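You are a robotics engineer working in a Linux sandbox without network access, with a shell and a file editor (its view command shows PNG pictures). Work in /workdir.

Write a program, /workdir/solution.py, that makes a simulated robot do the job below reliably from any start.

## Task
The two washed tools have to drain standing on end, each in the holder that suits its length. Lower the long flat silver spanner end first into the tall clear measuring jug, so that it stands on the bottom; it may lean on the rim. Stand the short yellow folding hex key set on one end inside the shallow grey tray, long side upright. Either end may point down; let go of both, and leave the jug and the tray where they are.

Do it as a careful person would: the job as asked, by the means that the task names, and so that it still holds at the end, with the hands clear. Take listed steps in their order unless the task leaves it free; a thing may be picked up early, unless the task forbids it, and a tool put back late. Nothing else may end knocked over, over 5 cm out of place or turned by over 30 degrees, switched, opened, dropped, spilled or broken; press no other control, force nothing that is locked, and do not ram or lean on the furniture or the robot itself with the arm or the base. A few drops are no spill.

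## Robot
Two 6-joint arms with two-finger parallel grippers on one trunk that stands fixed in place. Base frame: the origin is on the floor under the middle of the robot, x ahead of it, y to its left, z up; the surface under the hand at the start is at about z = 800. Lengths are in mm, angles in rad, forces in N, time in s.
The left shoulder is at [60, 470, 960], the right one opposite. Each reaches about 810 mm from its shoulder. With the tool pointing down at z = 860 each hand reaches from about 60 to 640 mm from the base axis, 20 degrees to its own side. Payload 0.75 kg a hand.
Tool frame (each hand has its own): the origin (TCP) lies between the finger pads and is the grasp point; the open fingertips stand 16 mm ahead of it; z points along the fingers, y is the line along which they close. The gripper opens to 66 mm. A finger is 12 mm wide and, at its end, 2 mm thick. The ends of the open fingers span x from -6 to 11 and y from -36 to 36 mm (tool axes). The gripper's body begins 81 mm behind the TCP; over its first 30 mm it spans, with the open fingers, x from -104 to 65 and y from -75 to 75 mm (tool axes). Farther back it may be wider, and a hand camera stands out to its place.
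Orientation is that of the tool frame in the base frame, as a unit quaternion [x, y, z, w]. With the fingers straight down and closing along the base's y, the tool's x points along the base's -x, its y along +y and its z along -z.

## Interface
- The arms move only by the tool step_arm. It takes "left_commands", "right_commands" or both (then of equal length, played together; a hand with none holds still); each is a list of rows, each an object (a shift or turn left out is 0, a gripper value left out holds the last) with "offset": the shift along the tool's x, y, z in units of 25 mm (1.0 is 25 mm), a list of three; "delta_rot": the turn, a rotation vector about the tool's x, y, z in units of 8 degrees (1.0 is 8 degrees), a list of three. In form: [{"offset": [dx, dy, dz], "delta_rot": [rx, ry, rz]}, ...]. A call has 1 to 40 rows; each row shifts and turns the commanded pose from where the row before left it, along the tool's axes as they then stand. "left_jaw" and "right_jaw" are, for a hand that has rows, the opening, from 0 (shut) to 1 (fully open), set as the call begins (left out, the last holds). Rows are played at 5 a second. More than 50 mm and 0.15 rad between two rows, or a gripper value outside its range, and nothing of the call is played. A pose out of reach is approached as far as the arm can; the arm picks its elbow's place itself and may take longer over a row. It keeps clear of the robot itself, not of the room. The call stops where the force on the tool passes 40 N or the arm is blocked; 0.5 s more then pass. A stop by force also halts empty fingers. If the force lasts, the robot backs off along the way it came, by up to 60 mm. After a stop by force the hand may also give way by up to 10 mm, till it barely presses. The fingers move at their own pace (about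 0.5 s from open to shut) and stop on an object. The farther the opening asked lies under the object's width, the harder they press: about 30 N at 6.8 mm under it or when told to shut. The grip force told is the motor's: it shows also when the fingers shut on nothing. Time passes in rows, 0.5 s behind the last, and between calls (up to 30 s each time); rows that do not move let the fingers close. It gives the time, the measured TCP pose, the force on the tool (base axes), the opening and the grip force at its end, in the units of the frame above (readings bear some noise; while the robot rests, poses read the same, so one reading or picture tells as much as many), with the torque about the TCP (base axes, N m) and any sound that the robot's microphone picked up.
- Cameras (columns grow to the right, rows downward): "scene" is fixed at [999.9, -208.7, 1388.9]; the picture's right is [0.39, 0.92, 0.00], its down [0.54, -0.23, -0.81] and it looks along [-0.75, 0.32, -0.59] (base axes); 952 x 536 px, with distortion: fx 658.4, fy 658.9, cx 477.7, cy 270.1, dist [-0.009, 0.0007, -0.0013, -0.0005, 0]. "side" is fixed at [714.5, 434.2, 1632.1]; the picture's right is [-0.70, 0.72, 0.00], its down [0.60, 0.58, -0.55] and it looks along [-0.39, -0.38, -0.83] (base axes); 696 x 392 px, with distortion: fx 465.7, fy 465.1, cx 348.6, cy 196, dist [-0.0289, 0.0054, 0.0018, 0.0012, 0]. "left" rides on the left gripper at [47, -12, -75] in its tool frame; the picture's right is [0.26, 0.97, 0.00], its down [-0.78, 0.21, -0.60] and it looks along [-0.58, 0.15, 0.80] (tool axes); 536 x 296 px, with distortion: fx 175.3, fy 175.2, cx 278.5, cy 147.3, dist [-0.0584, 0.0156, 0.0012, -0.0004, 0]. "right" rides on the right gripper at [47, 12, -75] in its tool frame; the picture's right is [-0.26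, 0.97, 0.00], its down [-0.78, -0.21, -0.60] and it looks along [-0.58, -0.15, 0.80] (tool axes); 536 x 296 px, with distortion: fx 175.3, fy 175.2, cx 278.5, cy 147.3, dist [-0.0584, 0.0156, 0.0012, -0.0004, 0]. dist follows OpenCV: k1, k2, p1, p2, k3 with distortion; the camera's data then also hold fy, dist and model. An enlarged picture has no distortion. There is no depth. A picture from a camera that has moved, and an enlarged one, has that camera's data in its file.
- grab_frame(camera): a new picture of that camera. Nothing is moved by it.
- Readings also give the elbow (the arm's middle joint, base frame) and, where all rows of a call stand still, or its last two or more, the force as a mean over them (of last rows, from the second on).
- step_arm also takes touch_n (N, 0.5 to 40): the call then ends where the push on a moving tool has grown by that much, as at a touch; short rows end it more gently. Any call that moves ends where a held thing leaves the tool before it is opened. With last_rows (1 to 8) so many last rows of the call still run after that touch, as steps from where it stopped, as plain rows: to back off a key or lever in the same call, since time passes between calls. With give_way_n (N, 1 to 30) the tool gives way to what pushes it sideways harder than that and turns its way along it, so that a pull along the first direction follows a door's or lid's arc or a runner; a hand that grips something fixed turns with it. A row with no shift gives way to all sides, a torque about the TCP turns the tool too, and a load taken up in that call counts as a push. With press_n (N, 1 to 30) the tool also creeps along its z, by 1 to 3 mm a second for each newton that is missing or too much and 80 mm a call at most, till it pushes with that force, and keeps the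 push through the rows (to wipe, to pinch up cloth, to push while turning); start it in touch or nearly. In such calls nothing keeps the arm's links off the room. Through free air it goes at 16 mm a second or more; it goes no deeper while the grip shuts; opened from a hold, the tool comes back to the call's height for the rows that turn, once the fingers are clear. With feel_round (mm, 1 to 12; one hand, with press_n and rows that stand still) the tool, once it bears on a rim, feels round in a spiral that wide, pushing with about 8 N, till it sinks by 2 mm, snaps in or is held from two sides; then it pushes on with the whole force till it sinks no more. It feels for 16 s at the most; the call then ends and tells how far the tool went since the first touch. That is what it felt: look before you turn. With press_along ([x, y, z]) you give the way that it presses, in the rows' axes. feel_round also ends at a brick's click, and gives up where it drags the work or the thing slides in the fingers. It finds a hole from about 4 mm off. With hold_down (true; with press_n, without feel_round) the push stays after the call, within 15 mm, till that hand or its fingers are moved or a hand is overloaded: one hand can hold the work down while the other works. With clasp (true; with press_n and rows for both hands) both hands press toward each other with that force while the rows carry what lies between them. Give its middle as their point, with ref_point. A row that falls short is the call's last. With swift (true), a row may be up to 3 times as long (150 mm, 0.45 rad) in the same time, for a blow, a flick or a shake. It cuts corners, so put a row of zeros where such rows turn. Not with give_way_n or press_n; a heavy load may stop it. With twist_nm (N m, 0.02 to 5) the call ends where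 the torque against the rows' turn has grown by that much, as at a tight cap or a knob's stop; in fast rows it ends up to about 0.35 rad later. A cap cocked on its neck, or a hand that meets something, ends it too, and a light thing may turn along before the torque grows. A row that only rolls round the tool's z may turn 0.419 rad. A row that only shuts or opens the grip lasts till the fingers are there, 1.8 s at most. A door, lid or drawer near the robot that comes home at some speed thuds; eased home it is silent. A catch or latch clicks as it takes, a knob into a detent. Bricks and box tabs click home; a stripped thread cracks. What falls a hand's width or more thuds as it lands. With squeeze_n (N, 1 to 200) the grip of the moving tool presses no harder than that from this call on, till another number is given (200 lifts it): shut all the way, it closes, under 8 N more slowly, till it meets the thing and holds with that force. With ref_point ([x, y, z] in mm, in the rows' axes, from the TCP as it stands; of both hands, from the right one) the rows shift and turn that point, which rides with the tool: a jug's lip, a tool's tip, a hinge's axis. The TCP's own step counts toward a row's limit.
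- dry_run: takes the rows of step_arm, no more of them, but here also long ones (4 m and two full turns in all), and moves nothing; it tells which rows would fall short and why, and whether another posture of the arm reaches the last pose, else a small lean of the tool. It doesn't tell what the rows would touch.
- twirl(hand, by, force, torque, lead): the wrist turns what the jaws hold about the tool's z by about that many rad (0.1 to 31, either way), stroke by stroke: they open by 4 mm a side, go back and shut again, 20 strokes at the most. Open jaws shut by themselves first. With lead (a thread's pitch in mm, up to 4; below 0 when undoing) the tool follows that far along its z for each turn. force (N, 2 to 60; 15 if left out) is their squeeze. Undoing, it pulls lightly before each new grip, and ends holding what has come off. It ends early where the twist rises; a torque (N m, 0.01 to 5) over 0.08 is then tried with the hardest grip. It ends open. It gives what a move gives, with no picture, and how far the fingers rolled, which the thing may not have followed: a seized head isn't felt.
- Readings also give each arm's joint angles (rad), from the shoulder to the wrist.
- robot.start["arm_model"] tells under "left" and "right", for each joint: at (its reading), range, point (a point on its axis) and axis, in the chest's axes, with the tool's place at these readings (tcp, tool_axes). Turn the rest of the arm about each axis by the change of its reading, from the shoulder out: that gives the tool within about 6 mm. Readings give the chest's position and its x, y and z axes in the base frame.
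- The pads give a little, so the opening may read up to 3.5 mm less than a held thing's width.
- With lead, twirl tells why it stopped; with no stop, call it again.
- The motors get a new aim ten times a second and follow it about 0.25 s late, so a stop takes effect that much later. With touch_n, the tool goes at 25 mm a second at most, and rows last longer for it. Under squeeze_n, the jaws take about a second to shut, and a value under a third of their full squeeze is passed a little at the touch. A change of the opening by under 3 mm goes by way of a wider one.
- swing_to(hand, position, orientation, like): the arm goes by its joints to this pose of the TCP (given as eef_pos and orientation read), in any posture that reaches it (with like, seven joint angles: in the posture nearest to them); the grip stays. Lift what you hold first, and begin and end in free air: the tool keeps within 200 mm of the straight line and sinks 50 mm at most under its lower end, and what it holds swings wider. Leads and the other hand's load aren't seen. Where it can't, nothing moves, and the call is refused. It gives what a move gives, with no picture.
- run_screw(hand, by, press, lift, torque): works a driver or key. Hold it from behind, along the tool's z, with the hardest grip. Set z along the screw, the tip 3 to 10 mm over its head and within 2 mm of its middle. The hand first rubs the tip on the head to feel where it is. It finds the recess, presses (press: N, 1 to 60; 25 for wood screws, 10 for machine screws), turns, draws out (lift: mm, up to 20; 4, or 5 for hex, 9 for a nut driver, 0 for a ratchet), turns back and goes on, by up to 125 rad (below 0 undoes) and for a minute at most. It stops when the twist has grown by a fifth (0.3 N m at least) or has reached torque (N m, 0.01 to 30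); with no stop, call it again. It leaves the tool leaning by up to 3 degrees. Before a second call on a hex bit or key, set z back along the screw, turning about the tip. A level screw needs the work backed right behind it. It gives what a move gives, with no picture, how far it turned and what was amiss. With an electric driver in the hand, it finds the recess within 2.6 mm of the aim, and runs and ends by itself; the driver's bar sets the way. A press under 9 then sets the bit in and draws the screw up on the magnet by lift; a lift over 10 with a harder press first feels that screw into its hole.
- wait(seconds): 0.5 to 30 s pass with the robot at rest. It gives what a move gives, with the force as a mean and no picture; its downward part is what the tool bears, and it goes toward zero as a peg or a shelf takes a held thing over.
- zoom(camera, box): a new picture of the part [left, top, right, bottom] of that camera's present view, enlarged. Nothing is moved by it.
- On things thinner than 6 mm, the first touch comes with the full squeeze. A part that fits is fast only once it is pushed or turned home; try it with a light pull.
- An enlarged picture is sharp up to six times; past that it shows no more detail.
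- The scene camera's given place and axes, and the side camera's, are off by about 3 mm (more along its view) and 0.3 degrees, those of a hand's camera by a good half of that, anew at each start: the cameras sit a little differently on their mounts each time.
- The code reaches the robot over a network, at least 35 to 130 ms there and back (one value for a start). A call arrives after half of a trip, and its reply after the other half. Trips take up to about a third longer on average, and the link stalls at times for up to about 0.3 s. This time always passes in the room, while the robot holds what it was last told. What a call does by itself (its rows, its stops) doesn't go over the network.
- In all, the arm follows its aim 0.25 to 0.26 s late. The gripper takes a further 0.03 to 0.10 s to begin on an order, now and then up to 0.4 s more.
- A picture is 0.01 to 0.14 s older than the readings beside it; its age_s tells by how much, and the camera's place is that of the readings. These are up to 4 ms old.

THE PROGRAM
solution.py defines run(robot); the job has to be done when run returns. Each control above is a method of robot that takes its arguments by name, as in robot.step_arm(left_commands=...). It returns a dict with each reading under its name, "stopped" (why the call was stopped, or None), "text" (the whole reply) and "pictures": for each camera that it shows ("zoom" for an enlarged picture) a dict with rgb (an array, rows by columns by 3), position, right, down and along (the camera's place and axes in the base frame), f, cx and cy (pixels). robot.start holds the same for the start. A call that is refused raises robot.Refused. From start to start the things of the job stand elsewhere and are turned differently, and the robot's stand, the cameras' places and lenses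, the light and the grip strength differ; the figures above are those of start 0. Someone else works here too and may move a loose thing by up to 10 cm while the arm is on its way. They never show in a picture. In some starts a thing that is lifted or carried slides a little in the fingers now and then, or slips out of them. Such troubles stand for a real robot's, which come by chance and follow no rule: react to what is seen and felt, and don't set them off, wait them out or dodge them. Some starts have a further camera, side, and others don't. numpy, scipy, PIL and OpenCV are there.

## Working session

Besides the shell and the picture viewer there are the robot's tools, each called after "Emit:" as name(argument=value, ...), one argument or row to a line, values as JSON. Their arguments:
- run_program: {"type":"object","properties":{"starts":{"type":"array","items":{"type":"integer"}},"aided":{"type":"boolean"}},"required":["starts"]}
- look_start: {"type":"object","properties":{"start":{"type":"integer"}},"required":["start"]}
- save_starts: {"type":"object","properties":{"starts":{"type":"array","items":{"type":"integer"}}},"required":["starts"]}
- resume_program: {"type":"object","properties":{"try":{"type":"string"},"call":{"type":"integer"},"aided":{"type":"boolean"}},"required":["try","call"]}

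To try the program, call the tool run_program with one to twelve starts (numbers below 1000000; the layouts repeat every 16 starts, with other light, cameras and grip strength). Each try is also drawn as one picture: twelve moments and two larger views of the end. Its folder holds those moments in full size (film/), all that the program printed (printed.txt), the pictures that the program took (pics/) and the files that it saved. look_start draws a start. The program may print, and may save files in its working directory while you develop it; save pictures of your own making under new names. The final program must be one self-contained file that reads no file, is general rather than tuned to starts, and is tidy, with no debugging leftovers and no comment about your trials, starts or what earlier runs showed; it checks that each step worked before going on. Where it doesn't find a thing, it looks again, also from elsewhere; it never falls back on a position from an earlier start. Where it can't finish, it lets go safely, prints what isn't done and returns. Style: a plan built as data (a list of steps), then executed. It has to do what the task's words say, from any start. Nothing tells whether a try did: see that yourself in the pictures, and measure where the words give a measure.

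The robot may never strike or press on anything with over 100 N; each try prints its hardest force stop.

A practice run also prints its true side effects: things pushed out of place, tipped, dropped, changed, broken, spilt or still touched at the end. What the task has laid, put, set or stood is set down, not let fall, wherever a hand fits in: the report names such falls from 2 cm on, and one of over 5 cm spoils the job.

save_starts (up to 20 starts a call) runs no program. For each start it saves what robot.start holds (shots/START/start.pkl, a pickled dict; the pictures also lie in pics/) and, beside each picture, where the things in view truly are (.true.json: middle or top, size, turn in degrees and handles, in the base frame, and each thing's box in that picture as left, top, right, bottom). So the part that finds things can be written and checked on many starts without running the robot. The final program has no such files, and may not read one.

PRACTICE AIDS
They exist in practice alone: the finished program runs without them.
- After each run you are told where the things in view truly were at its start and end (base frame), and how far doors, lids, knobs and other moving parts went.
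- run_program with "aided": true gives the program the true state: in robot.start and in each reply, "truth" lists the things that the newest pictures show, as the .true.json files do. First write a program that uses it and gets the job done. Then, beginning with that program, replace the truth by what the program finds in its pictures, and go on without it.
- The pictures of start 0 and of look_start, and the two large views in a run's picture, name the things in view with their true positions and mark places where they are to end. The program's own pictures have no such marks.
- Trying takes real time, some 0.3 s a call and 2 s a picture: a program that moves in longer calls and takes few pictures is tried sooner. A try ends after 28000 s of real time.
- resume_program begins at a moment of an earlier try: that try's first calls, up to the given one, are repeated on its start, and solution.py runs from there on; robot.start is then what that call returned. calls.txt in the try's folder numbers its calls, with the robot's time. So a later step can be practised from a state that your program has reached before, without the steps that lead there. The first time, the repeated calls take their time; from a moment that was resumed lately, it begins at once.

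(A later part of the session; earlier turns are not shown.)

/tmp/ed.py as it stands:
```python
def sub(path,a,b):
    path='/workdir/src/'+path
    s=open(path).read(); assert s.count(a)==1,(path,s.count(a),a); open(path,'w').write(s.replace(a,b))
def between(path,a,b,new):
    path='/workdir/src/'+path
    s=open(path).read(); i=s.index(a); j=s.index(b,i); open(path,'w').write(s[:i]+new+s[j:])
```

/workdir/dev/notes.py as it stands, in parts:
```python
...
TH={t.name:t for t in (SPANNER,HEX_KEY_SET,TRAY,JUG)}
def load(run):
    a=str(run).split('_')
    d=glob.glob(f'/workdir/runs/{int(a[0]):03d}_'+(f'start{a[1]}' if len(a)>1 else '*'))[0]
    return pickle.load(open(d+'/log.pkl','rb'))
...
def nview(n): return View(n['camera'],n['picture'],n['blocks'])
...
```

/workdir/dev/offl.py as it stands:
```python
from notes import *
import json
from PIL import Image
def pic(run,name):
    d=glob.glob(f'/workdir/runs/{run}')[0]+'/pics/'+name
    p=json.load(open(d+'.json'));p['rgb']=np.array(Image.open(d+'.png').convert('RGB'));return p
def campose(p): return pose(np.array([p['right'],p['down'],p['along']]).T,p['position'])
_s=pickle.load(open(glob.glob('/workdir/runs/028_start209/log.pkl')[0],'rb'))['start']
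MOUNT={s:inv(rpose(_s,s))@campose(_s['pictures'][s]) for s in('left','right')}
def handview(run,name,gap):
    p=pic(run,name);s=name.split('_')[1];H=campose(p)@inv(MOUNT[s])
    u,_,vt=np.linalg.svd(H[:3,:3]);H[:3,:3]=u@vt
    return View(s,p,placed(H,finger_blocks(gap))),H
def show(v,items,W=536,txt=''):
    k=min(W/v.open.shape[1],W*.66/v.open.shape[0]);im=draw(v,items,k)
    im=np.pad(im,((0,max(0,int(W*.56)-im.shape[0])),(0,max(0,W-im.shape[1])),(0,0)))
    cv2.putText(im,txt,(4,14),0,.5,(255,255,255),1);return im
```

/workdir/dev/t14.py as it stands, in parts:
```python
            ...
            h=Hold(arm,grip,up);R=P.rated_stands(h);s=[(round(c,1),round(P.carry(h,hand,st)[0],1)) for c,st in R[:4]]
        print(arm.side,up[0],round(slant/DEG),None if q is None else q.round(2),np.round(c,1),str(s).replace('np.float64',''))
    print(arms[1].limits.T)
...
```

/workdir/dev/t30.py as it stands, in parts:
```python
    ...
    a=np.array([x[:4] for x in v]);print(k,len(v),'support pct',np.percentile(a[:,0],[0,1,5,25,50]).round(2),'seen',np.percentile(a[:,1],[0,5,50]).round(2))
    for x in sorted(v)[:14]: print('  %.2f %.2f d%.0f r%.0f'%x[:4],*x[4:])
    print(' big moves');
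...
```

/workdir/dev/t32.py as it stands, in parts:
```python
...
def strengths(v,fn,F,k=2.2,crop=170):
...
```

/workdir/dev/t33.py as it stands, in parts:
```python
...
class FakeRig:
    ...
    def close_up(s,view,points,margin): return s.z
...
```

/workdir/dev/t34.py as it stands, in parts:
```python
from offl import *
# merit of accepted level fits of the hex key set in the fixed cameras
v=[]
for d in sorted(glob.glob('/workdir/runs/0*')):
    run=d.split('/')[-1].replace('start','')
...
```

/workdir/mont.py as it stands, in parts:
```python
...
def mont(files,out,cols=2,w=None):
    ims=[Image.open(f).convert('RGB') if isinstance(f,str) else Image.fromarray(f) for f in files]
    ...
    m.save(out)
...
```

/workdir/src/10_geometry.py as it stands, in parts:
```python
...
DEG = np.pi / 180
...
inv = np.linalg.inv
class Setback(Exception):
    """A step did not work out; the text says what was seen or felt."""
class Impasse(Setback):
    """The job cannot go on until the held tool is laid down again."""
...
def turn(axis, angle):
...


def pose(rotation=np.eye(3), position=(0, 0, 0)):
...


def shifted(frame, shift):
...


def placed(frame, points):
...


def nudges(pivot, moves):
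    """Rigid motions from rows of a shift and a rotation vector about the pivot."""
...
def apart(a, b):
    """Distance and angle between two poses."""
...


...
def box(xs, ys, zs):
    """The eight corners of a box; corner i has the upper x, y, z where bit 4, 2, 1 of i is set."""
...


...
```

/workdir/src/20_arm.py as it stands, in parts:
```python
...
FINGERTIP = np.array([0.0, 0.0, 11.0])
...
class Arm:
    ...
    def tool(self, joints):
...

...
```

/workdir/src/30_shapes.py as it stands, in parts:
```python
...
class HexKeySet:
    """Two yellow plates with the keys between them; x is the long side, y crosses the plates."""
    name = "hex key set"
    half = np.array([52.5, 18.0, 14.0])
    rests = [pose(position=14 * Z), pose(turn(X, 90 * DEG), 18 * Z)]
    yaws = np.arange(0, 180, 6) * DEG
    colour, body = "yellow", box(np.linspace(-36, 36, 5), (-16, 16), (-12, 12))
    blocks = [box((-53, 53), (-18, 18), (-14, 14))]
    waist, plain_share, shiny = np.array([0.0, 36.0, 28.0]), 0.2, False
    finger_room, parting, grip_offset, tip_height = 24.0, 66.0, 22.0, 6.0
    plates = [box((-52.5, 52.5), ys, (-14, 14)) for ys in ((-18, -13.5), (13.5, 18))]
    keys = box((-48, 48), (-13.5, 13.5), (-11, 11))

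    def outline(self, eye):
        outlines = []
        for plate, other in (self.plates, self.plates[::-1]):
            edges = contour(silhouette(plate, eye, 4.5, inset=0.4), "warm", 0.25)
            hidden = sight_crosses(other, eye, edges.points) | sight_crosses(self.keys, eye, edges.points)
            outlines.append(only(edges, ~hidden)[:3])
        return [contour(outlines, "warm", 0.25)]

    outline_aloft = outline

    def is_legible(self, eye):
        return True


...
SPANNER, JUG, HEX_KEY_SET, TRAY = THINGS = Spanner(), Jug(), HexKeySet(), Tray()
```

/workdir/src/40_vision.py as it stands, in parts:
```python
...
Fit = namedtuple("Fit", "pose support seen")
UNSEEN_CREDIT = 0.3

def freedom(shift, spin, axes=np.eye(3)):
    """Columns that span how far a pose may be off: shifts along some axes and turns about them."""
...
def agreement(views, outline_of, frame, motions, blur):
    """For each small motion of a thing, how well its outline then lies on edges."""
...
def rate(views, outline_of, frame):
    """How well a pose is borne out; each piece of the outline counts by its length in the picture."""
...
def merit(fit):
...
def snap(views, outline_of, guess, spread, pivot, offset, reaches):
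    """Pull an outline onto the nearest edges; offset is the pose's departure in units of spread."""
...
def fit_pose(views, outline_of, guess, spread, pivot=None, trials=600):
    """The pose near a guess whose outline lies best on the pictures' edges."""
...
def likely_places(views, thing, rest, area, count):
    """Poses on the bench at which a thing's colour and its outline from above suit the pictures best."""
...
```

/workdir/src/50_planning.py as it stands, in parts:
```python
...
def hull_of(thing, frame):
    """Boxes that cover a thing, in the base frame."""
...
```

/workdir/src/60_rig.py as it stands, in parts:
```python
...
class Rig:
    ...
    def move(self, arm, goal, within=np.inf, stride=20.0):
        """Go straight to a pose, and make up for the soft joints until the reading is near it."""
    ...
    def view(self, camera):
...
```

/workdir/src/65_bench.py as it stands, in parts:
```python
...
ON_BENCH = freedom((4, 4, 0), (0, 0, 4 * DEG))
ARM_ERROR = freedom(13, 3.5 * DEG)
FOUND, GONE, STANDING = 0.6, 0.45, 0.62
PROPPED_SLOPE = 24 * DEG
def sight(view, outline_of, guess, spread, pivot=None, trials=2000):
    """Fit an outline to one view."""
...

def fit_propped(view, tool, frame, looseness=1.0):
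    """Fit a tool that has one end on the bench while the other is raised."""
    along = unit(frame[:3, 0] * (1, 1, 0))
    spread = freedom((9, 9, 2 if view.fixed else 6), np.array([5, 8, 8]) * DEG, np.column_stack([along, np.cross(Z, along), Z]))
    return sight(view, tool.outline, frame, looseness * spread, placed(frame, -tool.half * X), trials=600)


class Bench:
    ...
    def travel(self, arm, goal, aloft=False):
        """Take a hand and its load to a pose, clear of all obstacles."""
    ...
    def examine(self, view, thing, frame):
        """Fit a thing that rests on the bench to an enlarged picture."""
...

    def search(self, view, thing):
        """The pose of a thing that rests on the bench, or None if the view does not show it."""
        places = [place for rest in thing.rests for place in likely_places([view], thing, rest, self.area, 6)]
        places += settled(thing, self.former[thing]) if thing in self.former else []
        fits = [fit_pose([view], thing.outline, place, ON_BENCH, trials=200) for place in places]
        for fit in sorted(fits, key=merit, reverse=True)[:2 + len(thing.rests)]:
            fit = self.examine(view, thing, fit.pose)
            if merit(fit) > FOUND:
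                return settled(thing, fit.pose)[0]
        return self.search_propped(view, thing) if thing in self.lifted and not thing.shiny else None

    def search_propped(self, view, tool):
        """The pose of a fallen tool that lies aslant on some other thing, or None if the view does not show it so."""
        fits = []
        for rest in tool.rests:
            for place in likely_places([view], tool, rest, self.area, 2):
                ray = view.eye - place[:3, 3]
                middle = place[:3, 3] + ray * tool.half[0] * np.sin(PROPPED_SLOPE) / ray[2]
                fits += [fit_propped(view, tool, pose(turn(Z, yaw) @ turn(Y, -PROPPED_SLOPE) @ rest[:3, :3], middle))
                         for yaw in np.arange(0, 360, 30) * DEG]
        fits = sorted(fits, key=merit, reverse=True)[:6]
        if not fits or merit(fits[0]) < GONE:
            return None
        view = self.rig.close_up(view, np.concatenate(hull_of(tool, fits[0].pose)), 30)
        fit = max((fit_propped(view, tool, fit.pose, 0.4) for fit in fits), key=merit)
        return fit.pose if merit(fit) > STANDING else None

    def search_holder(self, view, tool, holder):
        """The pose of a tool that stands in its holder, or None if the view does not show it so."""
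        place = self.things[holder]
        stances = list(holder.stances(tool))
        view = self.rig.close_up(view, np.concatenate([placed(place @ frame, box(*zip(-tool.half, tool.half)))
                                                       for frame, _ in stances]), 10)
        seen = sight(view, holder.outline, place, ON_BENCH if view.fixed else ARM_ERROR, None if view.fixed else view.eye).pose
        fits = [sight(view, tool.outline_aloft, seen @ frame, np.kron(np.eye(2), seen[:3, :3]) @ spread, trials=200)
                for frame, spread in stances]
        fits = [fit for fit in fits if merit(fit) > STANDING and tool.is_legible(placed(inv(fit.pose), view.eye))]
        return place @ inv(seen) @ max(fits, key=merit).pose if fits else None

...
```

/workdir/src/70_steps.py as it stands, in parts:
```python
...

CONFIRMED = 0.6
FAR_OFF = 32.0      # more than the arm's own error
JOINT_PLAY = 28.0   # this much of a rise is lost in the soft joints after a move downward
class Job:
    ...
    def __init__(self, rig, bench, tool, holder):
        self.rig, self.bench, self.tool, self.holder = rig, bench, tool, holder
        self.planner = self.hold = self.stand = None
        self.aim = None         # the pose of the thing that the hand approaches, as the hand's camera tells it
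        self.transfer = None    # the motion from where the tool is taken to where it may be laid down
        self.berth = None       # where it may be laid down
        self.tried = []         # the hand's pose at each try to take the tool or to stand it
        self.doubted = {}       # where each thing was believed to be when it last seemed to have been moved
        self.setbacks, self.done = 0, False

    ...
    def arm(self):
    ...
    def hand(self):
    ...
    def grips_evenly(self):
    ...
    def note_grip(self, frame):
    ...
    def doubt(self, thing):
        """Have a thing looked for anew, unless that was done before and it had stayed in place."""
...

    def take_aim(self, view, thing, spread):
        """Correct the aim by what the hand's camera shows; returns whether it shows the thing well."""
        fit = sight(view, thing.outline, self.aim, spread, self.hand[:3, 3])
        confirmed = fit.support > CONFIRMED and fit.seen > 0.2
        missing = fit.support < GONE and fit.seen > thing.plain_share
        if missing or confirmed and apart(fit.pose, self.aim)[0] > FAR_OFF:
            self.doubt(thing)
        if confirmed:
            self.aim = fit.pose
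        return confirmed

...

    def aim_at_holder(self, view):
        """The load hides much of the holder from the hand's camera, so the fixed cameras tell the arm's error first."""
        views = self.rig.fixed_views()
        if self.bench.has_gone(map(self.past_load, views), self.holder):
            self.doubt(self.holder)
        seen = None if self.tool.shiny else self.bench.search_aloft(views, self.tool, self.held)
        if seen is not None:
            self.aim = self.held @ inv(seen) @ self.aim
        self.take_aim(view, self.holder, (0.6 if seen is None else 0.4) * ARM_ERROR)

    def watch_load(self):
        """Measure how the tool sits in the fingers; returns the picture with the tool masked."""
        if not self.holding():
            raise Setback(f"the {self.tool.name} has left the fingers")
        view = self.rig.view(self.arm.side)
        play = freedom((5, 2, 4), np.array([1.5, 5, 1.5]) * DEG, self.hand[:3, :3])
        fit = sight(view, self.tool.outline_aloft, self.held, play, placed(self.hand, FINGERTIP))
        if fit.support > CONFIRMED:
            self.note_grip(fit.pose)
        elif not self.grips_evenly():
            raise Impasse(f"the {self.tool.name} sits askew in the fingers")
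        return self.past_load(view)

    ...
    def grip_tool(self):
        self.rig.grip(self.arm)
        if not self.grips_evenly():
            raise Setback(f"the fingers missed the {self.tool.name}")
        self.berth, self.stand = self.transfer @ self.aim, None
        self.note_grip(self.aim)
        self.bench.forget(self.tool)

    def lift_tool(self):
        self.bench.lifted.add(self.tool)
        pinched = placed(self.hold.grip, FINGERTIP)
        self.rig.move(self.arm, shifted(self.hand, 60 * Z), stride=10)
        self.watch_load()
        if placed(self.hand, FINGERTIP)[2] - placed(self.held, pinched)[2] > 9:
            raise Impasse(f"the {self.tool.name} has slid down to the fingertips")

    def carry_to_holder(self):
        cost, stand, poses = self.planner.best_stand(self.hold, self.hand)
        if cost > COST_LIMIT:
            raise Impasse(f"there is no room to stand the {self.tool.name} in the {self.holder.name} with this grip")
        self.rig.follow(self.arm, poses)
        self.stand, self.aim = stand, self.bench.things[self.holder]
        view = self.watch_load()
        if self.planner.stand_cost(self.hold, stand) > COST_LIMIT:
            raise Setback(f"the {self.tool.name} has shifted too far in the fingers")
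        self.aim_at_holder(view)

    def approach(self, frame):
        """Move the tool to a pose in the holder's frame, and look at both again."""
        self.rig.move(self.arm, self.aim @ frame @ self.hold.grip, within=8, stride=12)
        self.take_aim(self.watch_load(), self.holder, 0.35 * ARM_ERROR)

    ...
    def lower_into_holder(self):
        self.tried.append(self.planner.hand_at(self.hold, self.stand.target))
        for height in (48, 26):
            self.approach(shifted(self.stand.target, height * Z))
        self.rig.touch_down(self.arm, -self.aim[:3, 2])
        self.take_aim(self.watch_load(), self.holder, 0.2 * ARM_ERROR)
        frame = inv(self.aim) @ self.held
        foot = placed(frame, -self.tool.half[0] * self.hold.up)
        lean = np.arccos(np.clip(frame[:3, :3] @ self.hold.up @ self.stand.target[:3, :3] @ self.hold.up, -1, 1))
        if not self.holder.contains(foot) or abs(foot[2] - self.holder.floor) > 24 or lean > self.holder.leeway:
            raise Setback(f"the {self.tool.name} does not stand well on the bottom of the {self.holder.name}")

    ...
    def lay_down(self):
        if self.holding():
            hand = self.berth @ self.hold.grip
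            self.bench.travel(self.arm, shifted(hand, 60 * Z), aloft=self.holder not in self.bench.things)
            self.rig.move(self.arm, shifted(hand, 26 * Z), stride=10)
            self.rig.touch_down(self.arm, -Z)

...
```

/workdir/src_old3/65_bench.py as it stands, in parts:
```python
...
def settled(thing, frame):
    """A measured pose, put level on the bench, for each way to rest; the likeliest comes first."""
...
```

View /workdir/pics/a.png

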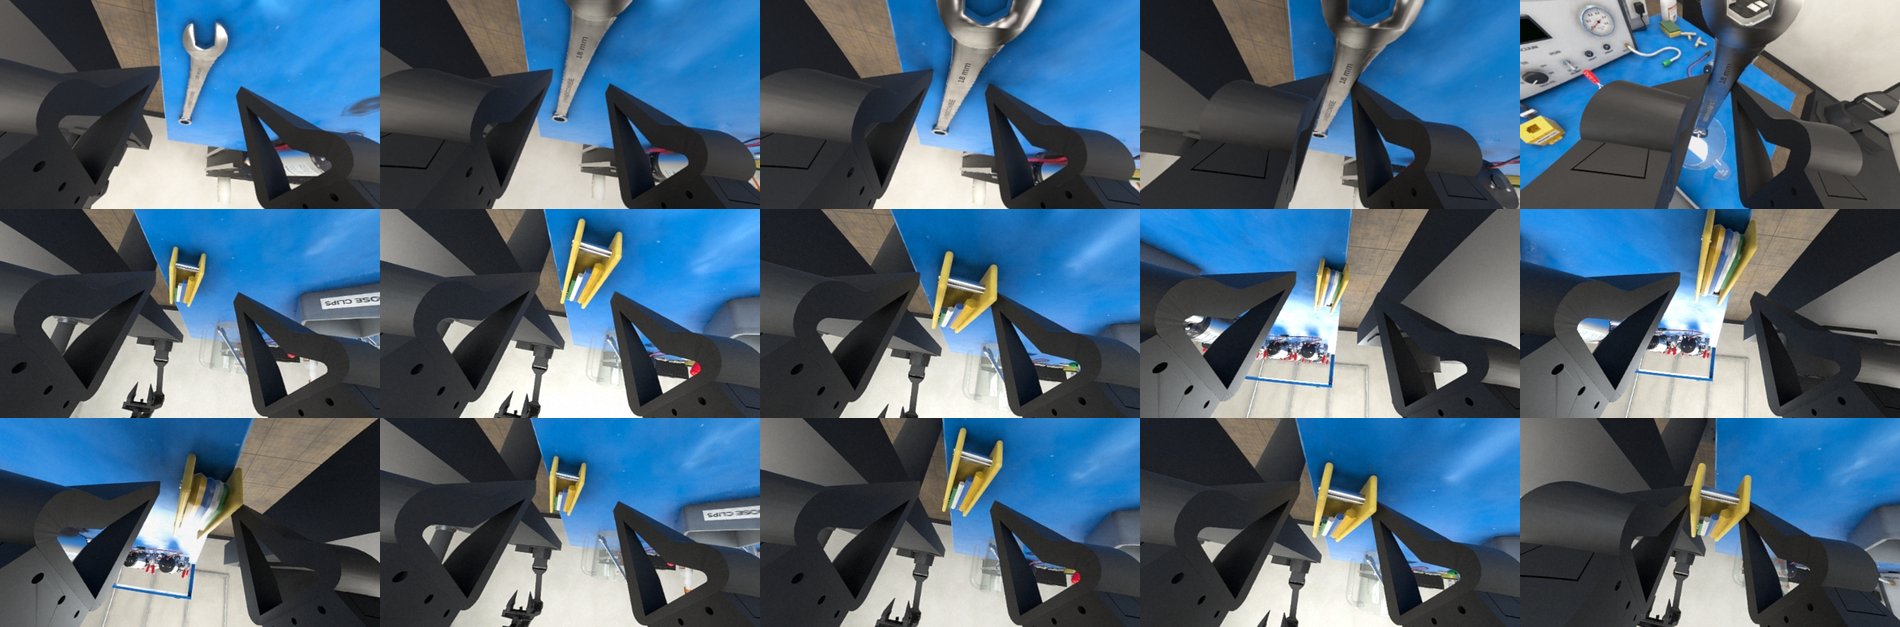

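```bash
cd /workdir/dev; cat > t35.py <<'E'
from offl import *
N=[]
for d in sorted(glob.glob('/workdir/runs/0*')):
    run=d.split('/')[-1].replace('start','')
    if int(run[:3])<16: continue
    try: L=load(run)
    except Exception: continue
    for i,n in enumerate(L['notes']):
        if n['thing']=='hex key set': N.append(dict(n,run=run,i=i))
pickle.dump(N,open('/tmp/hexnotes.pkl','wb'));print(len(N))
E
python3 t35.py
cat > t36.py <<'E'
from offl import *
N=pickle.load(open('/tmp/hexnotes.pkl','rb'));T=HEX_KEY_SET
N=[n for n in N if n['camera'] in('left','right') and n['tag'].split(':')[1] in('reach_for_tool','straddle_tool','lift_tool','carry_to_holder','hover_over_holder','lower_into_holder')]
keys0=T.keys;keys1=box((-48,48),(-15,15),(-13,13))
res={}
for n in N:
    v=nview(n);r,g,b=cv2.split(v.rgb);w0=v.warmth
    layers={'warm':w0,'yel':(np.minimum(r,g)-b)/(r+b+30)*1.2,'yel2':(2*g-r-b+0*r)/(r+b+30)*1.6,'gb':(g-b)/(g+b+30)*1.15}
    for ln,l in layers.items():
        v.warmth=l;v.slopes={}
        for kn,k in(('k0',keys0),('k1',keys1)):
            T.keys=k
            res.setdefault((ln,kn),[]).append(rate([v],T.outline,n['fitted']).support)
s=np.array([n['support'] for n in N]);good=s>.52
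print(len(N),good.sum())
for k,v in res.items():
    v=np.array(v);print(k,'good pct',np.percentile(v[good],[0,1,5,25,50]).round(2),'bad',np.sort(v[~good]).round(2)[::-1][:12])
print([(n['run'],n['i'],round(n['support'],2)) for n in N if n['support']<=.52 and n['support']>.35])
E
python3 t36.py | sed 's/np.float64//g'
```

```text
966
610 598
('warm', 'k0') good pct [0.52 0.56 0.62 0.75 0.84] bad [0.52 0.52 0.51 0.51 0.5  0.46 0.46 0.43 0.41 0.41 0.2  0.02]
('warm', 'k1') good pct [0.54 0.59 0.67 0.82 0.89] bad [0.55 0.54 0.54 0.53 0.51 0.5  0.46 0.45 0.43 0.42 0.2  0.02]
('yel', 'k0') good pct [0.53 0.55 0.63 0.76 0.85] bad [0.53 0.52 0.52 0.51 0.51 0.48 0.45 0.43 0.42 0.41 0.21 0.02]
('yel', 'k1') good pct [0.5  0.58 0.67 0.83 0.9 ] bad [0.55 0.54 0.54 0.54 0.53 0.51 0.47 0.44 0.43 0.42 0.21 0.02]
('yel2', 'k0') good pct [0.24 0.31 0.41 0.55 0.64] bad [0.46 0.42 0.41 0.4  0.35 0.34 0.33 0.3  0.29 0.27 0.11 0.02]
('yel2', 'k1') good pct [0.18 0.29 0.41 0.58 0.67] bad [0.48 0.42 0.41 0.41 0.37 0.34 0.34 0.31 0.31 0.28 0.11 0.02]
('gb', 'k0') good pct [0.5  0.55 0.63 0.73 0.8 ] bad [0.5  0.5  0.5  0.49 0.44 0.42 0.42 0.42 0.41 0.41 0.17 0.01]
('gb', 'k1') good pct [0.5  0.57 0.67 0.78 0.85] bad [0.53 0.53 0.53 0.49 0.45 0.44 0.43 0.43 0.43 0.43 0.17 0.01]
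[('016_38', 23, (0.5)), ('017_53', 40, (0.52)), ('017_53', 43, (0.52)), ('017_53', 46, (0.51)), ('017_53', 49, (0.46)), ('017_53', 52, (0.51)), ('017_53', 58, (0.43)), ('023_102', 104, (0.41)), ('023_102', 134, (0.41)), ('026_127', 30, (0.46))]
```

```bash
cd /workdir/dev; cat > t37.py <<'E'
from t32 import *
N=pickle.load(open('/tmp/hexnotes.pkl','rb'));T=HEX_KEY_SET
N=[n for n in N if n['camera'] in('left','right') and n['tag'].split(':')[1] in('reach_for_tool','straddle_tool','lift_tool','carry_to_holder','hover_over_holder','lower_into_holder')]
T.keys=box((-48,48),(-15,15),(-13,13))
S=sorted(((rate([nview(n)],T.outline,n['fitted']).support,j) for j,n in enumerate(N) if n['support']>.44))
ims=[];seen=set()
for s,j in S:
    n=N[j]
    if (n['run'],n['tag']) in seen: continue
    seen.add((n['run'],n['tag']))
    im=strengths(nview(n),T.outline,n['fitted'],2.3,160);cv2.putText(im,f"{n['run']} {n['i']} {n['tag'][4:9]} {s:.2f}",(4,14),0,.5,(255,255,255),1);ims.append(im)
    if len(ims)==12: break
mont(ims,'/workdir/pics/a.png',6)
E
python3 t37.py
```

```text
(no output)
```

View /workdir/pics/a.png

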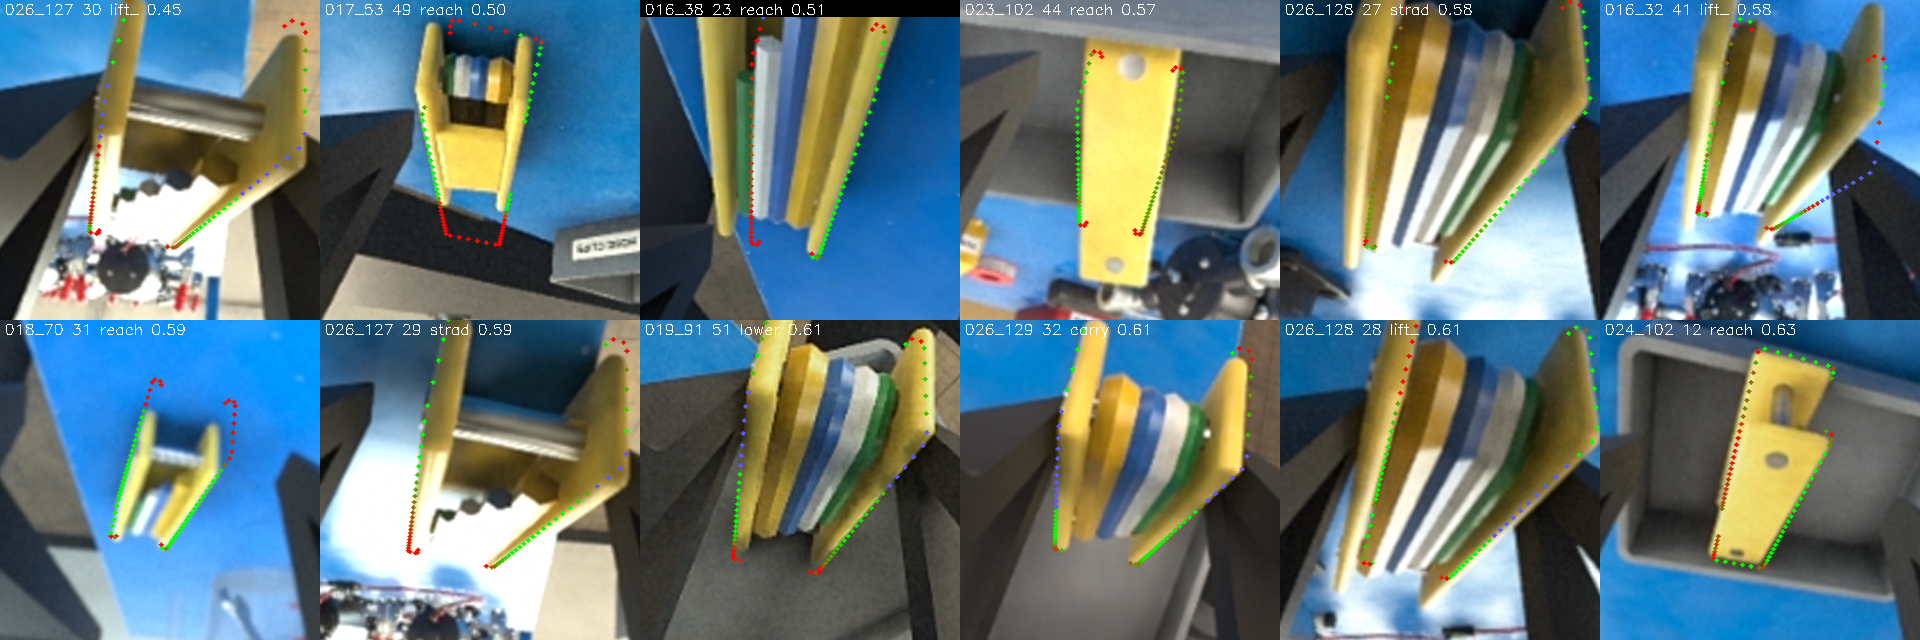

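```bash
cd /workdir/dev; cat > t38.py <<'E'
from offl import *
from multiprocessing import Pool
cv2.setNumThreads(1)
N=pickle.load(open('/tmp/hexnotes.pkl','rb'));T=HEX_KEY_SET
N=[n for n in N if n['camera'] in('left','right') and n['tag'].split(':')[1] in('reach_for_tool','straddle_tool','lift_tool','carry_to_holder','hover_over_holder','lower_into_holder')]
N=[n for j,n in enumerate(N) if n['support']<.75 or j%4==0]
T.keys=box((-48,48),(-15,15),(-13,13))
def fit2(views,outline_of,guess,spread,pivot,trials,seed,stages=((1.2,3.0),(0.5,2.0),(0.2,1.0)),top=2):
    random=np.random.default_rng(seed);size=spread.shape[1];offsets=np.zeros((1,size))
    scale=min(view.scale(guess[:3,3]) for view in views)
    for width,blur in stages:
        offsets=offsets[random.integers(len(offsets),size=trials)]+width*random.normal(size=(trials,size))
        blur*=max(1,round(scale/1.5))
        scores=agreement(views,outline_of,guess,nudges(pivot,offsets@spread.T),blur)
        offsets=offsets[np.argsort(0.002*np.sum(offsets**2,axis=1)-scores)[:trials//50]]
    reaches=np.array([3,3,2,1.5])*max(1,scale/1.2)
    offsets=[snap(views,outline_of,guess,spread,pivot,o,reaches) for o in offsets[:top]]
    return max((rate(views,outline_of,nudges(pivot,spread@o)[0]@guess) for o in offsets),key=merit)
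def one(j):
    n=N[j];v=nview(n);spread,pivot=n['args'][0][:2];g=n['guess'];t=time.time()
    base=[fit2([v],T.outline,g,spread,pivot,2000,s) for s in range(3)];t=(time.time()-t)/3
    again=fit2([v],T.outline,base[0].pose,spread,pivot,2000,1)
    wide=fit2([v],T.outline,g,1.7*spread,pivot,2000,1)
    wide2=fit2([v],T.outline,wide.pose,.6*spread,pivot,2000,1)
    return base+[again,wide,wide2],t
with Pool(2) as p: R=p.map(one,range(len(N)))
pickle.dump((N,R),open('/tmp/t38.pkl','wb'))
M=np.array([[merit(f) for f in r] for r,t in R]);best=M.max(1);print(len(N),'time',np.mean([t for r,t in R]))
for name,cols in(('seed0',[0]),('seed1',[1]),('seeds012',[0,1,2]),('again',[0,3]),('wide',[0,4]),('wide2',[0,4,5]),('again+wide2',[0,3,4,5])):
    d=best-M[:,cols].max(1);print(name,[(d>x).sum() for x in(.03,.06,.1,.2)])
for j in np.argsort(M[:,0]-best)[:22]:
    r=R[j][0];b=r[M[j].argmax()];d,a=apart(r[0].pose,b.pose);print(N[j]['run'],N[j]['i'],N[j]['tag'][4:10],M[j].round(2),'d%.0f r%.0f'%(d,np.degrees(a)))
E
time OMP_NUM_THREADS=1 OPENBLAS_NUM_THREADS=1 python3 t38.py | sed 's/np.int64//g'
```

```text
278 time 0.06788504752609655
seed0 [(25), (19), (10), (4)]
seed1 [(28), (18), (10), (5)]
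seeds012 [(21), (15), (4), (0)]
again [(14), (9), (4), (1)]
wide [(5), (1), (0), (0)]
wide2 [(3), (1), (0), (0)]
again+wide2 [(1), (0), (0), (0)]
018_70 31 reach_ [0.62 0.77 0.77 0.85 0.89 0.9 ] d18 r5
023_108 26 stradd [0.01 0.2  0.01 0.22 0.28 0.28] d21 r1
026_128 26 stradd [0.68 0.43 0.92 0.93 0.92 0.92] d18 r1
023_102 44 reach_ [0.43 0.43 0.56 0.43 0.64 0.64] d27 r11
016_32 25 reach_ [0.71 0.68 0.72 0.83 0.85 0.86] d12 r5
017_53 40 reach_ [0.5  0.53 0.5  0.5  0.65 0.65] d18 r16
023_102 104 reach_ [0.49 0.42 0.53 0.58 0.63 0.63] d3 r5
019_85 26 stradd [0.02 0.02 0.02 0.02 0.15 0.15] d28 r2
023_102 59 reach_ [0.55 0.54 0.6  0.56 0.67 0.68] d14 r10
023_102 74 reach_ [0.57 0.61 0.59 0.66 0.68 0.68] d4 r5
017_63 23 reach_ [0.52 0.39 0.39 0.62 0.41 0.42] d14 r2
017_53 52 reach_ [0.5  0.58 0.55 0.51 0.54 0.54] d11 r4
023_102 134 reach_ [0.57 0.43 0.58 0.6  0.64 0.65] d21 r11
023_102 119 reach_ [0.6  0.6  0.59 0.6  0.66 0.67] d24 r10
017_53 58 reach_ [0.58 0.59 0.53 0.46 0.65 0.65] d9 r14
026_127 27 reach_ [0.73 0.75 0.64 0.79 0.79 0.8 ] d3 r3
017_53 55 reach_ [0.51 0.51 0.51 0.5  0.55 0.58] d15 r1
018_75 29 reach_ [0.85 0.85 0.85 0.9  0.9  0.91] d2 r3
018_68 31 stradd [0.77 0.78 0.73 0.82 0.84 0.84] d1 r2
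018_75 79 reach_ [0.83 0.83 0.84 0.87 0.88 0.88] d1 r3
023_102 89 reach_ [0.58 0.56 0.63 0.6  0.61 0.62] d8 r1
019_91 35 reach_ [0.85 0.85 0.86 0.89 0.89 0.9 ] d1 r2
real	0m58.698s
user	1m53.155s
sys	0m0.766s
```

```bash
cd /workdir; cp -r src src_old4; cat > /tmp/e4.py <<'E'
import sys; sys.path.insert(0,'/tmp')
from ed import *
sub('30_shapes.py','keys = box((-48, 48), (-13.5, 13.5), (-11, 11))','keys = box((-48, 48), (-15, 15), (-13, 13))')
sub('65_bench.py','FOUND, GONE, STANDING = 0.6, 0.45, 0.62','FOUND, GONE, STANDING, CONVINCING = 0.6, 0.45, 0.62, 0.8')
sub('65_bench.py','''def fit_propped(''','''def clearly_better(rival, fit):
    """The rival of a fit if the picture bears it out well and clearly better, else the fit."""
    return rival if rival.support > max(fit.support, FOUND) + 0.04 and merit(rival) > merit(fit) + 0.04 else fit


def fit_ahead(view, thing, frame, spread, hand):
    """Fit a thing that the hand approaches; a doubtful fit is tried again over a wider range."""
    fit = sight(view, thing.outline, frame, spread, hand[:3, 3])
    if fit.support > CONVINCING:
        return fit
    return clearly_better(sight(view, thing.outline, frame, 1.8 * spread, hand[:3, 3], trials=4000), fit)


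def fit_held(view, tool, frame, hand):
    """Fit a tool in the fingers; if it is not plainly where it was, try the ways it may have slid and turned."""
    pivot = placed(hand, FINGERTIP)
    play = freedom((5, 2, 4), np.array([1.5, 5, 1.5]) * DEG, hand[:3, :3])
    fit = sight(view, tool.outline_aloft, frame, play, pivot)
    if fit.support > CONVINCING:
        return fit
    slips = [nudges(pivot, [0, 0, 0, *(angle * hand[:3, 1])])[0] @ frame @ pose(position=slide * X)
             for slide in (-24, -12, 0, 12, 24) for angle in np.array([-30, -15, 0, 15, 30]) * DEG]
    rough = max((sight(view, tool.outline_aloft, slip, 1.3 * play, pivot, trials=400) for slip in slips), key=merit)
    return clearly_better(max(rough, sight(view, tool.outline_aloft, rough.pose, play, pivot), key=merit), fit)


def fit_propped(''')
E
python3 /tmp/e4.py; cd dev; cat > t39.py <<'E'
from offl import *
from multiprocessing import Pool
cv2.setNumThreads(1)
N=[]
for d in sorted(glob.glob('/workdir/runs/0*')):
    run=d.split('/')[-1].replace('start','')
    if int(run[:3])<17: continue
    try: L=load(run)
    except Exception: continue
    for i,n in enumerate(L['notes']):
        if n['camera'] in('left','right') and n['tag'].split(':')[1] in('lift_tool','carry_to_holder','hover_over_holder','lower_into_holder') and n['thing'] in('spanner','hex key set'):
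            N.append(dict(n,run=run,i=i,H=campose(n['picture'])@inv(MOUNT[n['camera']])))
for n in N:
    u,_,vt=np.linalg.svd(n['H'][:3,:3]);n['H'][:3,:3]=u@vt
def real(j):
    n=N[j];T=TH[n['thing']];f=fit_held(nview(n),T,n['guess'],n['H']);d,a=apart(f.pose,n['fitted']);return f.support,d,np.degrees(a)
def fake(j):
    n=N[j];T=TH[n['thing']];H=n['H'];r=np.random.default_rng(j);s,c,a=r.uniform(-1,1,3)*(26,9,32*DEG)
    g=nudges(placed(H,FINGERTIP),[*(s*n['fitted'][:3,0]+c*np.cross(n['fitted'][:3,0],H[:3,1])),*(a*H[:3,1])])[0]@n['fitted']
    t=time.time();f=fit_held(nview(n),T,g,H);t=time.time()-t;d,an=apart(f.pose,n['fitted']);return f.support,d,np.degrees(an),s,c,np.degrees(a),t
with Pool(2) as p:
    J=[j for j,n in enumerate(N) if n['support']<.84];R=p.map(real,J);print('real',len(J))
    for j,r in zip(J,R):
        if r[1]>5 or r[2]>3: print(' ',N[j]['run'],N[j]['i'],N[j]['tag'],'%.2f ->'%N[j]['support'],'%.2f d%.0f r%.0f'%r)
    J=[j for j,n in enumerate(N) if n['support']>.72][::4];R=np.array(p.map(fake,J))
for name in('spanner','hex key set'):
    m=np.array([N[j]['thing']==name for j in J]);r=R[m];ok=(r[:,1]<6)&(r[:,2]<4)
    print(name,len(r),'ok',ok.sum(),'wrong but accepted',(~ok&(r[:,0]>.6)).sum(),'time',r[:,6].max().round(2));print(r[~ok][:14,:6].round(2))
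E
time OMP_NUM_THREADS=1 OPENBLAS_NUM_THREADS=1 python3 t39.py
```

```text
real 215
  017_50 10 spa:hover_over_holder 0.83 -> 0.82 d8 r0
  018_70 7 spa:lift_tool 0.35 -> 0.67 d23 r37
  018_75 7 spa:lift_tool 0.47 -> 0.70 d20 r40
  018_76 10 spa:hover_over_holder 0.74 -> 0.92 d13 r3
  019_82 22 spa:lower_into_holder 0.73 -> 0.81 d7 r4
  023_104 8 spa:carry_to_holder 0.84 -> 0.84 d5 r3
  026_120 8 spa:carry_to_holder 0.81 -> 0.81 d5 r5
  026_128 28 hex:lift_tool 0.60 -> 0.88 d12 r3
spanner 64 ok 46 wrong but accepted 18 time 1.25
[[  0.8    5.84   6.12   3.48  -1.25 -25.98]
 [  0.95   7.24   2.16 -11.44  -0.7  -24.21]
 [  0.9    7.14   5.2  -13.54   5.2   14.21]
 [  0.97  16.23   3.98  23.07   6.32 -27.38]
 [  0.84  10.58   9.25   7.19   8.85 -25.81]
 [  0.84  13.82   1.71  19.5   -6.16   6.66]
 [  0.91  10.36   5.5    6.91  -3.64  20.75]
 [  0.96   4.55   5.8   -2.43  -7.6  -12.42]
 [  0.85  26.62   8.08 -24.84  -7.07   9.46]
 [  0.92   6.65   2.43  15.63  -2.18  -4.8 ]
 [  0.87  14.26  10.62 -11.95  -8.3   20.3 ]
 [  0.9   12.82   3.11  21.23  -4.89  20.68]
 [  0.85   7.29   1.27  11.19   3.45  -3.51]
 [  0.95   9.09   3.37  21.97   3.83  16.13]]
hex key set 58 ok 58 wrong but accepted 0 time 1.05
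[]
real	1m37.079s
user	2m59.878s
sys	0m3.232s
```

```bash
cd /workdir; cat > /tmp/e5.py <<'E'
import sys; sys.path.insert(0,'/tmp')
from ed import *
sub('40_vision.py','''UNSEEN_CREDIT = 0.3''','''NO_FIT = Fit(None, 0.0, 1.0)
UNSEEN_CREDIT = 0.3''')
sub('65_bench.py','FOUND, GONE, STANDING, CONVINCING = 0.6, 0.45, 0.62, 0.8',
 'LOST, GONE, FOUND, STANDING, CONVINCING = 0.35, 0.45, 0.6, 0.62, 0.8     # shares of an outline that are borne out')
between('65_bench.py','def fit_ahead(','def fit_held(','''def fit_ahead(view, tool, frame, spread, hand):
    """Fit a tool that the hand approaches; a doubtful fit is tried again over a wider range."""
    fit = sight(view, tool.outline, frame, spread, hand[:3, 3])
    if fit.support > CONVINCING:
        return fit
    return clearly_better(sight(view, tool.outline, frame, 1.8 * spread, hand[:3, 3], trials=4000), fit)


''')
between('65_bench.py','    def search(self, view, thing):','    def search_holder(','''    def search(self, view, thing):
        """The pose of a thing that lies about, or None if the view does not show it."""
        level = self.search_level(view, thing)
        if thing in self.lifted and not thing.shiny and merit(level) < CONVINCING:
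            propped = self.search_propped(view, thing)
            if merit(propped) > max(merit(level) + 0.04, STANDING):
                return propped.pose
        return None if level is NO_FIT else settled(thing, level.pose)[0]

    def search_level(self, view, thing):
        """The fit of a thing that rests on the bench."""
        places = [place for rest in thing.rests for place in likely_places([view], thing, rest, self.area, 6)]
        places += settled(thing, self.former[thing]) if thing in self.former else []
        fits = [fit_pose([view], thing.outline, place, ON_BENCH, trials=200) for place in places]
        for fit in sorted(fits, key=merit, reverse=True)[:2 + len(thing.rests)]:
            fit = self.examine(view, thing, fit.pose)
            if merit(fit) > FOUND:
                return fit
        return NO_FIT

    def search_propped(self, view, tool):
        """The fit of a fallen tool that lies aslant on some other thing."""
        fits = []
        for rest in tool.rests:
            for place in likely_places([view], tool, rest, self.area, 2):
                ray = view.eye - place[:3, 3]
                middle = place[:3, 3] + ray * tool.half[0] * np.sin(PROPPED_SLOPE) / ray[2]
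                fits += [fit_propped(view, tool, pose(turn(Z, yaw) @ turn(Y, -PROPPED_SLOPE) @ rest[:3, :3], middle))
                         for yaw in np.arange(0, 360, 30) * DEG]
        fits = sorted(fits, key=merit, reverse=True)[:6]
        if not fits or merit(fits[0]) < GONE:
            return NO_FIT
        view = self.rig.close_up(view, np.concatenate(hull_of(tool, fits[0].pose)), 30)
        return max((fit_propped(view, tool, fit.pose, 0.4) for fit in fits), key=merit)

''')
sub('70_steps.py','''CONFIRMED = 0.6
''','')
sub('70_steps.py','''        self.berth = None       # where it may be laid down
''','''        self.berth = None       # the hand's pose for laying it down
''')
between('70_steps.py','    def take_aim(','    def aim_at_holder(','''    def take_aim(self, thing, fit):
        """Correct the aim by a fit to the hand's view; returns whether that shows the thing well."""
        confirmed = fit.support > FOUND and fit.seen > 0.2
        missing = fit.support < GONE and fit.seen > thing.plain_share
        if missing or confirmed and apart(fit.pose, self.aim)[0] > FAR_OFF:
            self.doubt(thing)
        if confirmed:
            self.aim = fit.pose
        return confirmed

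    def aim_at_tool(self, spread):
        if not self.take_aim(self.tool, fit_ahead(self.rig.view(self.arm.side), self.tool, self.aim, spread, self.hand)):
            raise Setback(f"the hand's camera does not show the {self.tool.name}")

    def aim_at_holder(self, view, spread):
        self.take_aim(self.holder, sight(view, self.holder.outline, self.aim, spread, self.hand[:3, 3]))

''')
sub('70_steps.py','''    def aim_at_holder(self, view):''','''    def aim_from_above(self, view):''')
sub('70_steps.py','''        self.take_aim(view, self.holder, (0.6 if seen is None else 0.4) * ARM_ERROR)''','''        self.aim_at_holder(view, (0.6 if seen is None else 0.4) * ARM_ERROR)''')
sub('70_steps.py','''        self.aim_at_holder(view)
''','''        self.aim_from_above(view)
''')
sub('70_steps.py','self.take_aim(self.watch_load(), self.holder, 0.35 * ARM_ERROR)','self.aim_at_holder(self.watch_load(), 0.35 * ARM_ERROR)')
sub('70_steps.py','self.take_aim(self.watch_load(), self.holder, 0.2 * ARM_ERROR)','self.aim_at_holder(self.watch_load(), 0.2 * ARM_ERROR)')
between('70_steps.py','        play = freedom((5, 2, 4)','            raise Impasse(f"the {self.tool.name} sits askew','''        fit = fit_held(view, self.tool, self.held, self.hand)
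        if fit.support > FOUND:
            self.note_grip(fit.pose)
        elif fit.support < LOST or not self.grips_evenly():
''')
sub('70_steps.py','self.berth, self.stand = self.transfer @ self.aim, None','self.berth, self.stand = self.transfer @ self.hand, None')
between('70_steps.py','    def lift_tool(','    def carry_to_holder(','''    def lift_tool(self):
        self.bench.lifted.add(self.tool)
        grip = self.hold.grip
        self.rig.move(self.arm, shifted(self.hand, 60 * Z), stride=10)
        self.watch_load()
        sunk = placed(self.hand, FINGERTIP)[2] - placed(self.held @ grip, FINGERTIP)[2]
        if sunk > 9 or apart(grip, self.hold.grip)[1] > 18 * DEG:
            raise Impasse(f"the {self.tool.name} is slipping in the fingers")

''')
sub('70_steps.py','''            hand = self.berth @ self.hold.grip
            self.bench.travel(self.arm, shifted(hand, 60 * Z), aloft=self.holder not in self.bench.things)
            self.rig.move(self.arm, shifted(hand, 26 * Z), stride=10)
''','''            self.bench.travel(self.arm, shifted(self.berth, 60 * Z), aloft=self.holder not in self.bench.things)
            self.rig.move(self.arm, shifted(self.berth, 26 * Z), stride=10)
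''')
E
python3 /tmp/e5.py; ./build.sh final; python3 /tmp/unused.py | grep -v __init__; cd dev; cat > t40.py <<'E'
from offl import *
from t32 import strengths
from multiprocessing import Pool
cv2.setNumThreads(1)
N=[]
for d in sorted(glob.glob('/workdir/runs/0*')):
    run=d.split('/')[-1].replace('start','')
    if int(run[:3])<17: continue
    try: L=load(run)
    except Exception: continue
    for i,n in enumerate(L['notes']):
        if n['camera'] in('left','right') and n['tag'].split(':')[1] in('reach_for_tool','straddle_tool') and n['support']<.82:
            N.append(dict(n,run=run,i=i,H=pose(position=n['args'][0][1])))
def real(j):
    n=N[j];T=TH[n['thing']];v=nview(n);a=sight(v,T.outline,n['guess'],*n['args'][0]);return a,fit_ahead(v,T,n['guess'],n['args'][0][0],n['H'])
with Pool(2) as p: R=p.map(real,range(len(N)))
ims=[];print(len(N))
for n,(a,f) in zip(N,R):
    d,r=apart(a.pose,f.pose)
    if d>3 or r>.03:
        print(n['run'],n['i'],n['tag'],'%.2f -> %.2f seen %.2f d%.0f r%.0f  from guess %.0f'%(a.support,f.support,f.seen,d,np.degrees(r),apart(f.pose,n['guess'])[0]))
        T=TH[n['thing']];ims.append(show(nview(n),[(T.outline,a.pose,(255,0,0)),(T.outline,f.pose,(255,0,255))],470,f"{n['run']} {n['i']}"))
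mont(ims[:16],'/workdir/pics/a.png',4)
E
time OMP_NUM_THREADS=1 OPENBLAS_NUM_THREADS=1 python3 t40.py
```

```text
1524 solution.py
arg is_legible eye
128
95
017_53 4 spa:reach_for_tool 0.44 -> 0.85 seen 1.00 d38 r1  from guess 65
017_53 58 hex:reach_for_tool 0.58 -> 0.65 seen 1.00 d11 r14  from guess 12
017_58 4 spa:reach_for_tool 0.44 -> 0.69 seen 0.69 d21 r2  from guess 54
017_63 23 hex:reach_for_tool 0.56 -> 0.66 seen 0.76 d18 r3  from guess 52
018_70 31 hex:reach_for_tool 0.62 -> 0.89 seen 1.00 d17 r4  from guess 46
023_102 59 hex:reach_for_tool 0.55 -> 0.68 seen 1.00 d14 r10  from guess 35
023_102 74 hex:reach_for_tool 0.57 -> 0.68 seen 1.00 d3 r5  from guess 36
023_102 119 hex:reach_for_tool 0.60 -> 0.66 seen 1.00 d25 r9  from guess 42
023_102 134 hex:reach_for_tool 0.57 -> 0.65 seen 1.00 d21 r10  from guess 42
026_121 5 spa:straddle_tool 0.04 -> 0.78 seen 0.82 d33 r3  from guess 31
026_122 4 spa:reach_for_tool 0.50 -> 0.80 seen 0.55 d26 r1  from guess 63
026_127 27 hex:reach_for_tool 0.73 -> 0.79 seen 1.00 d3 r3  from guess 8
026_128 26 hex:straddle_tool 0.68 -> 0.92 seen 1.00 d18 r2  from guess 24
real	0m17.230s
user	0m25.188s
sys	0m1.839s
```

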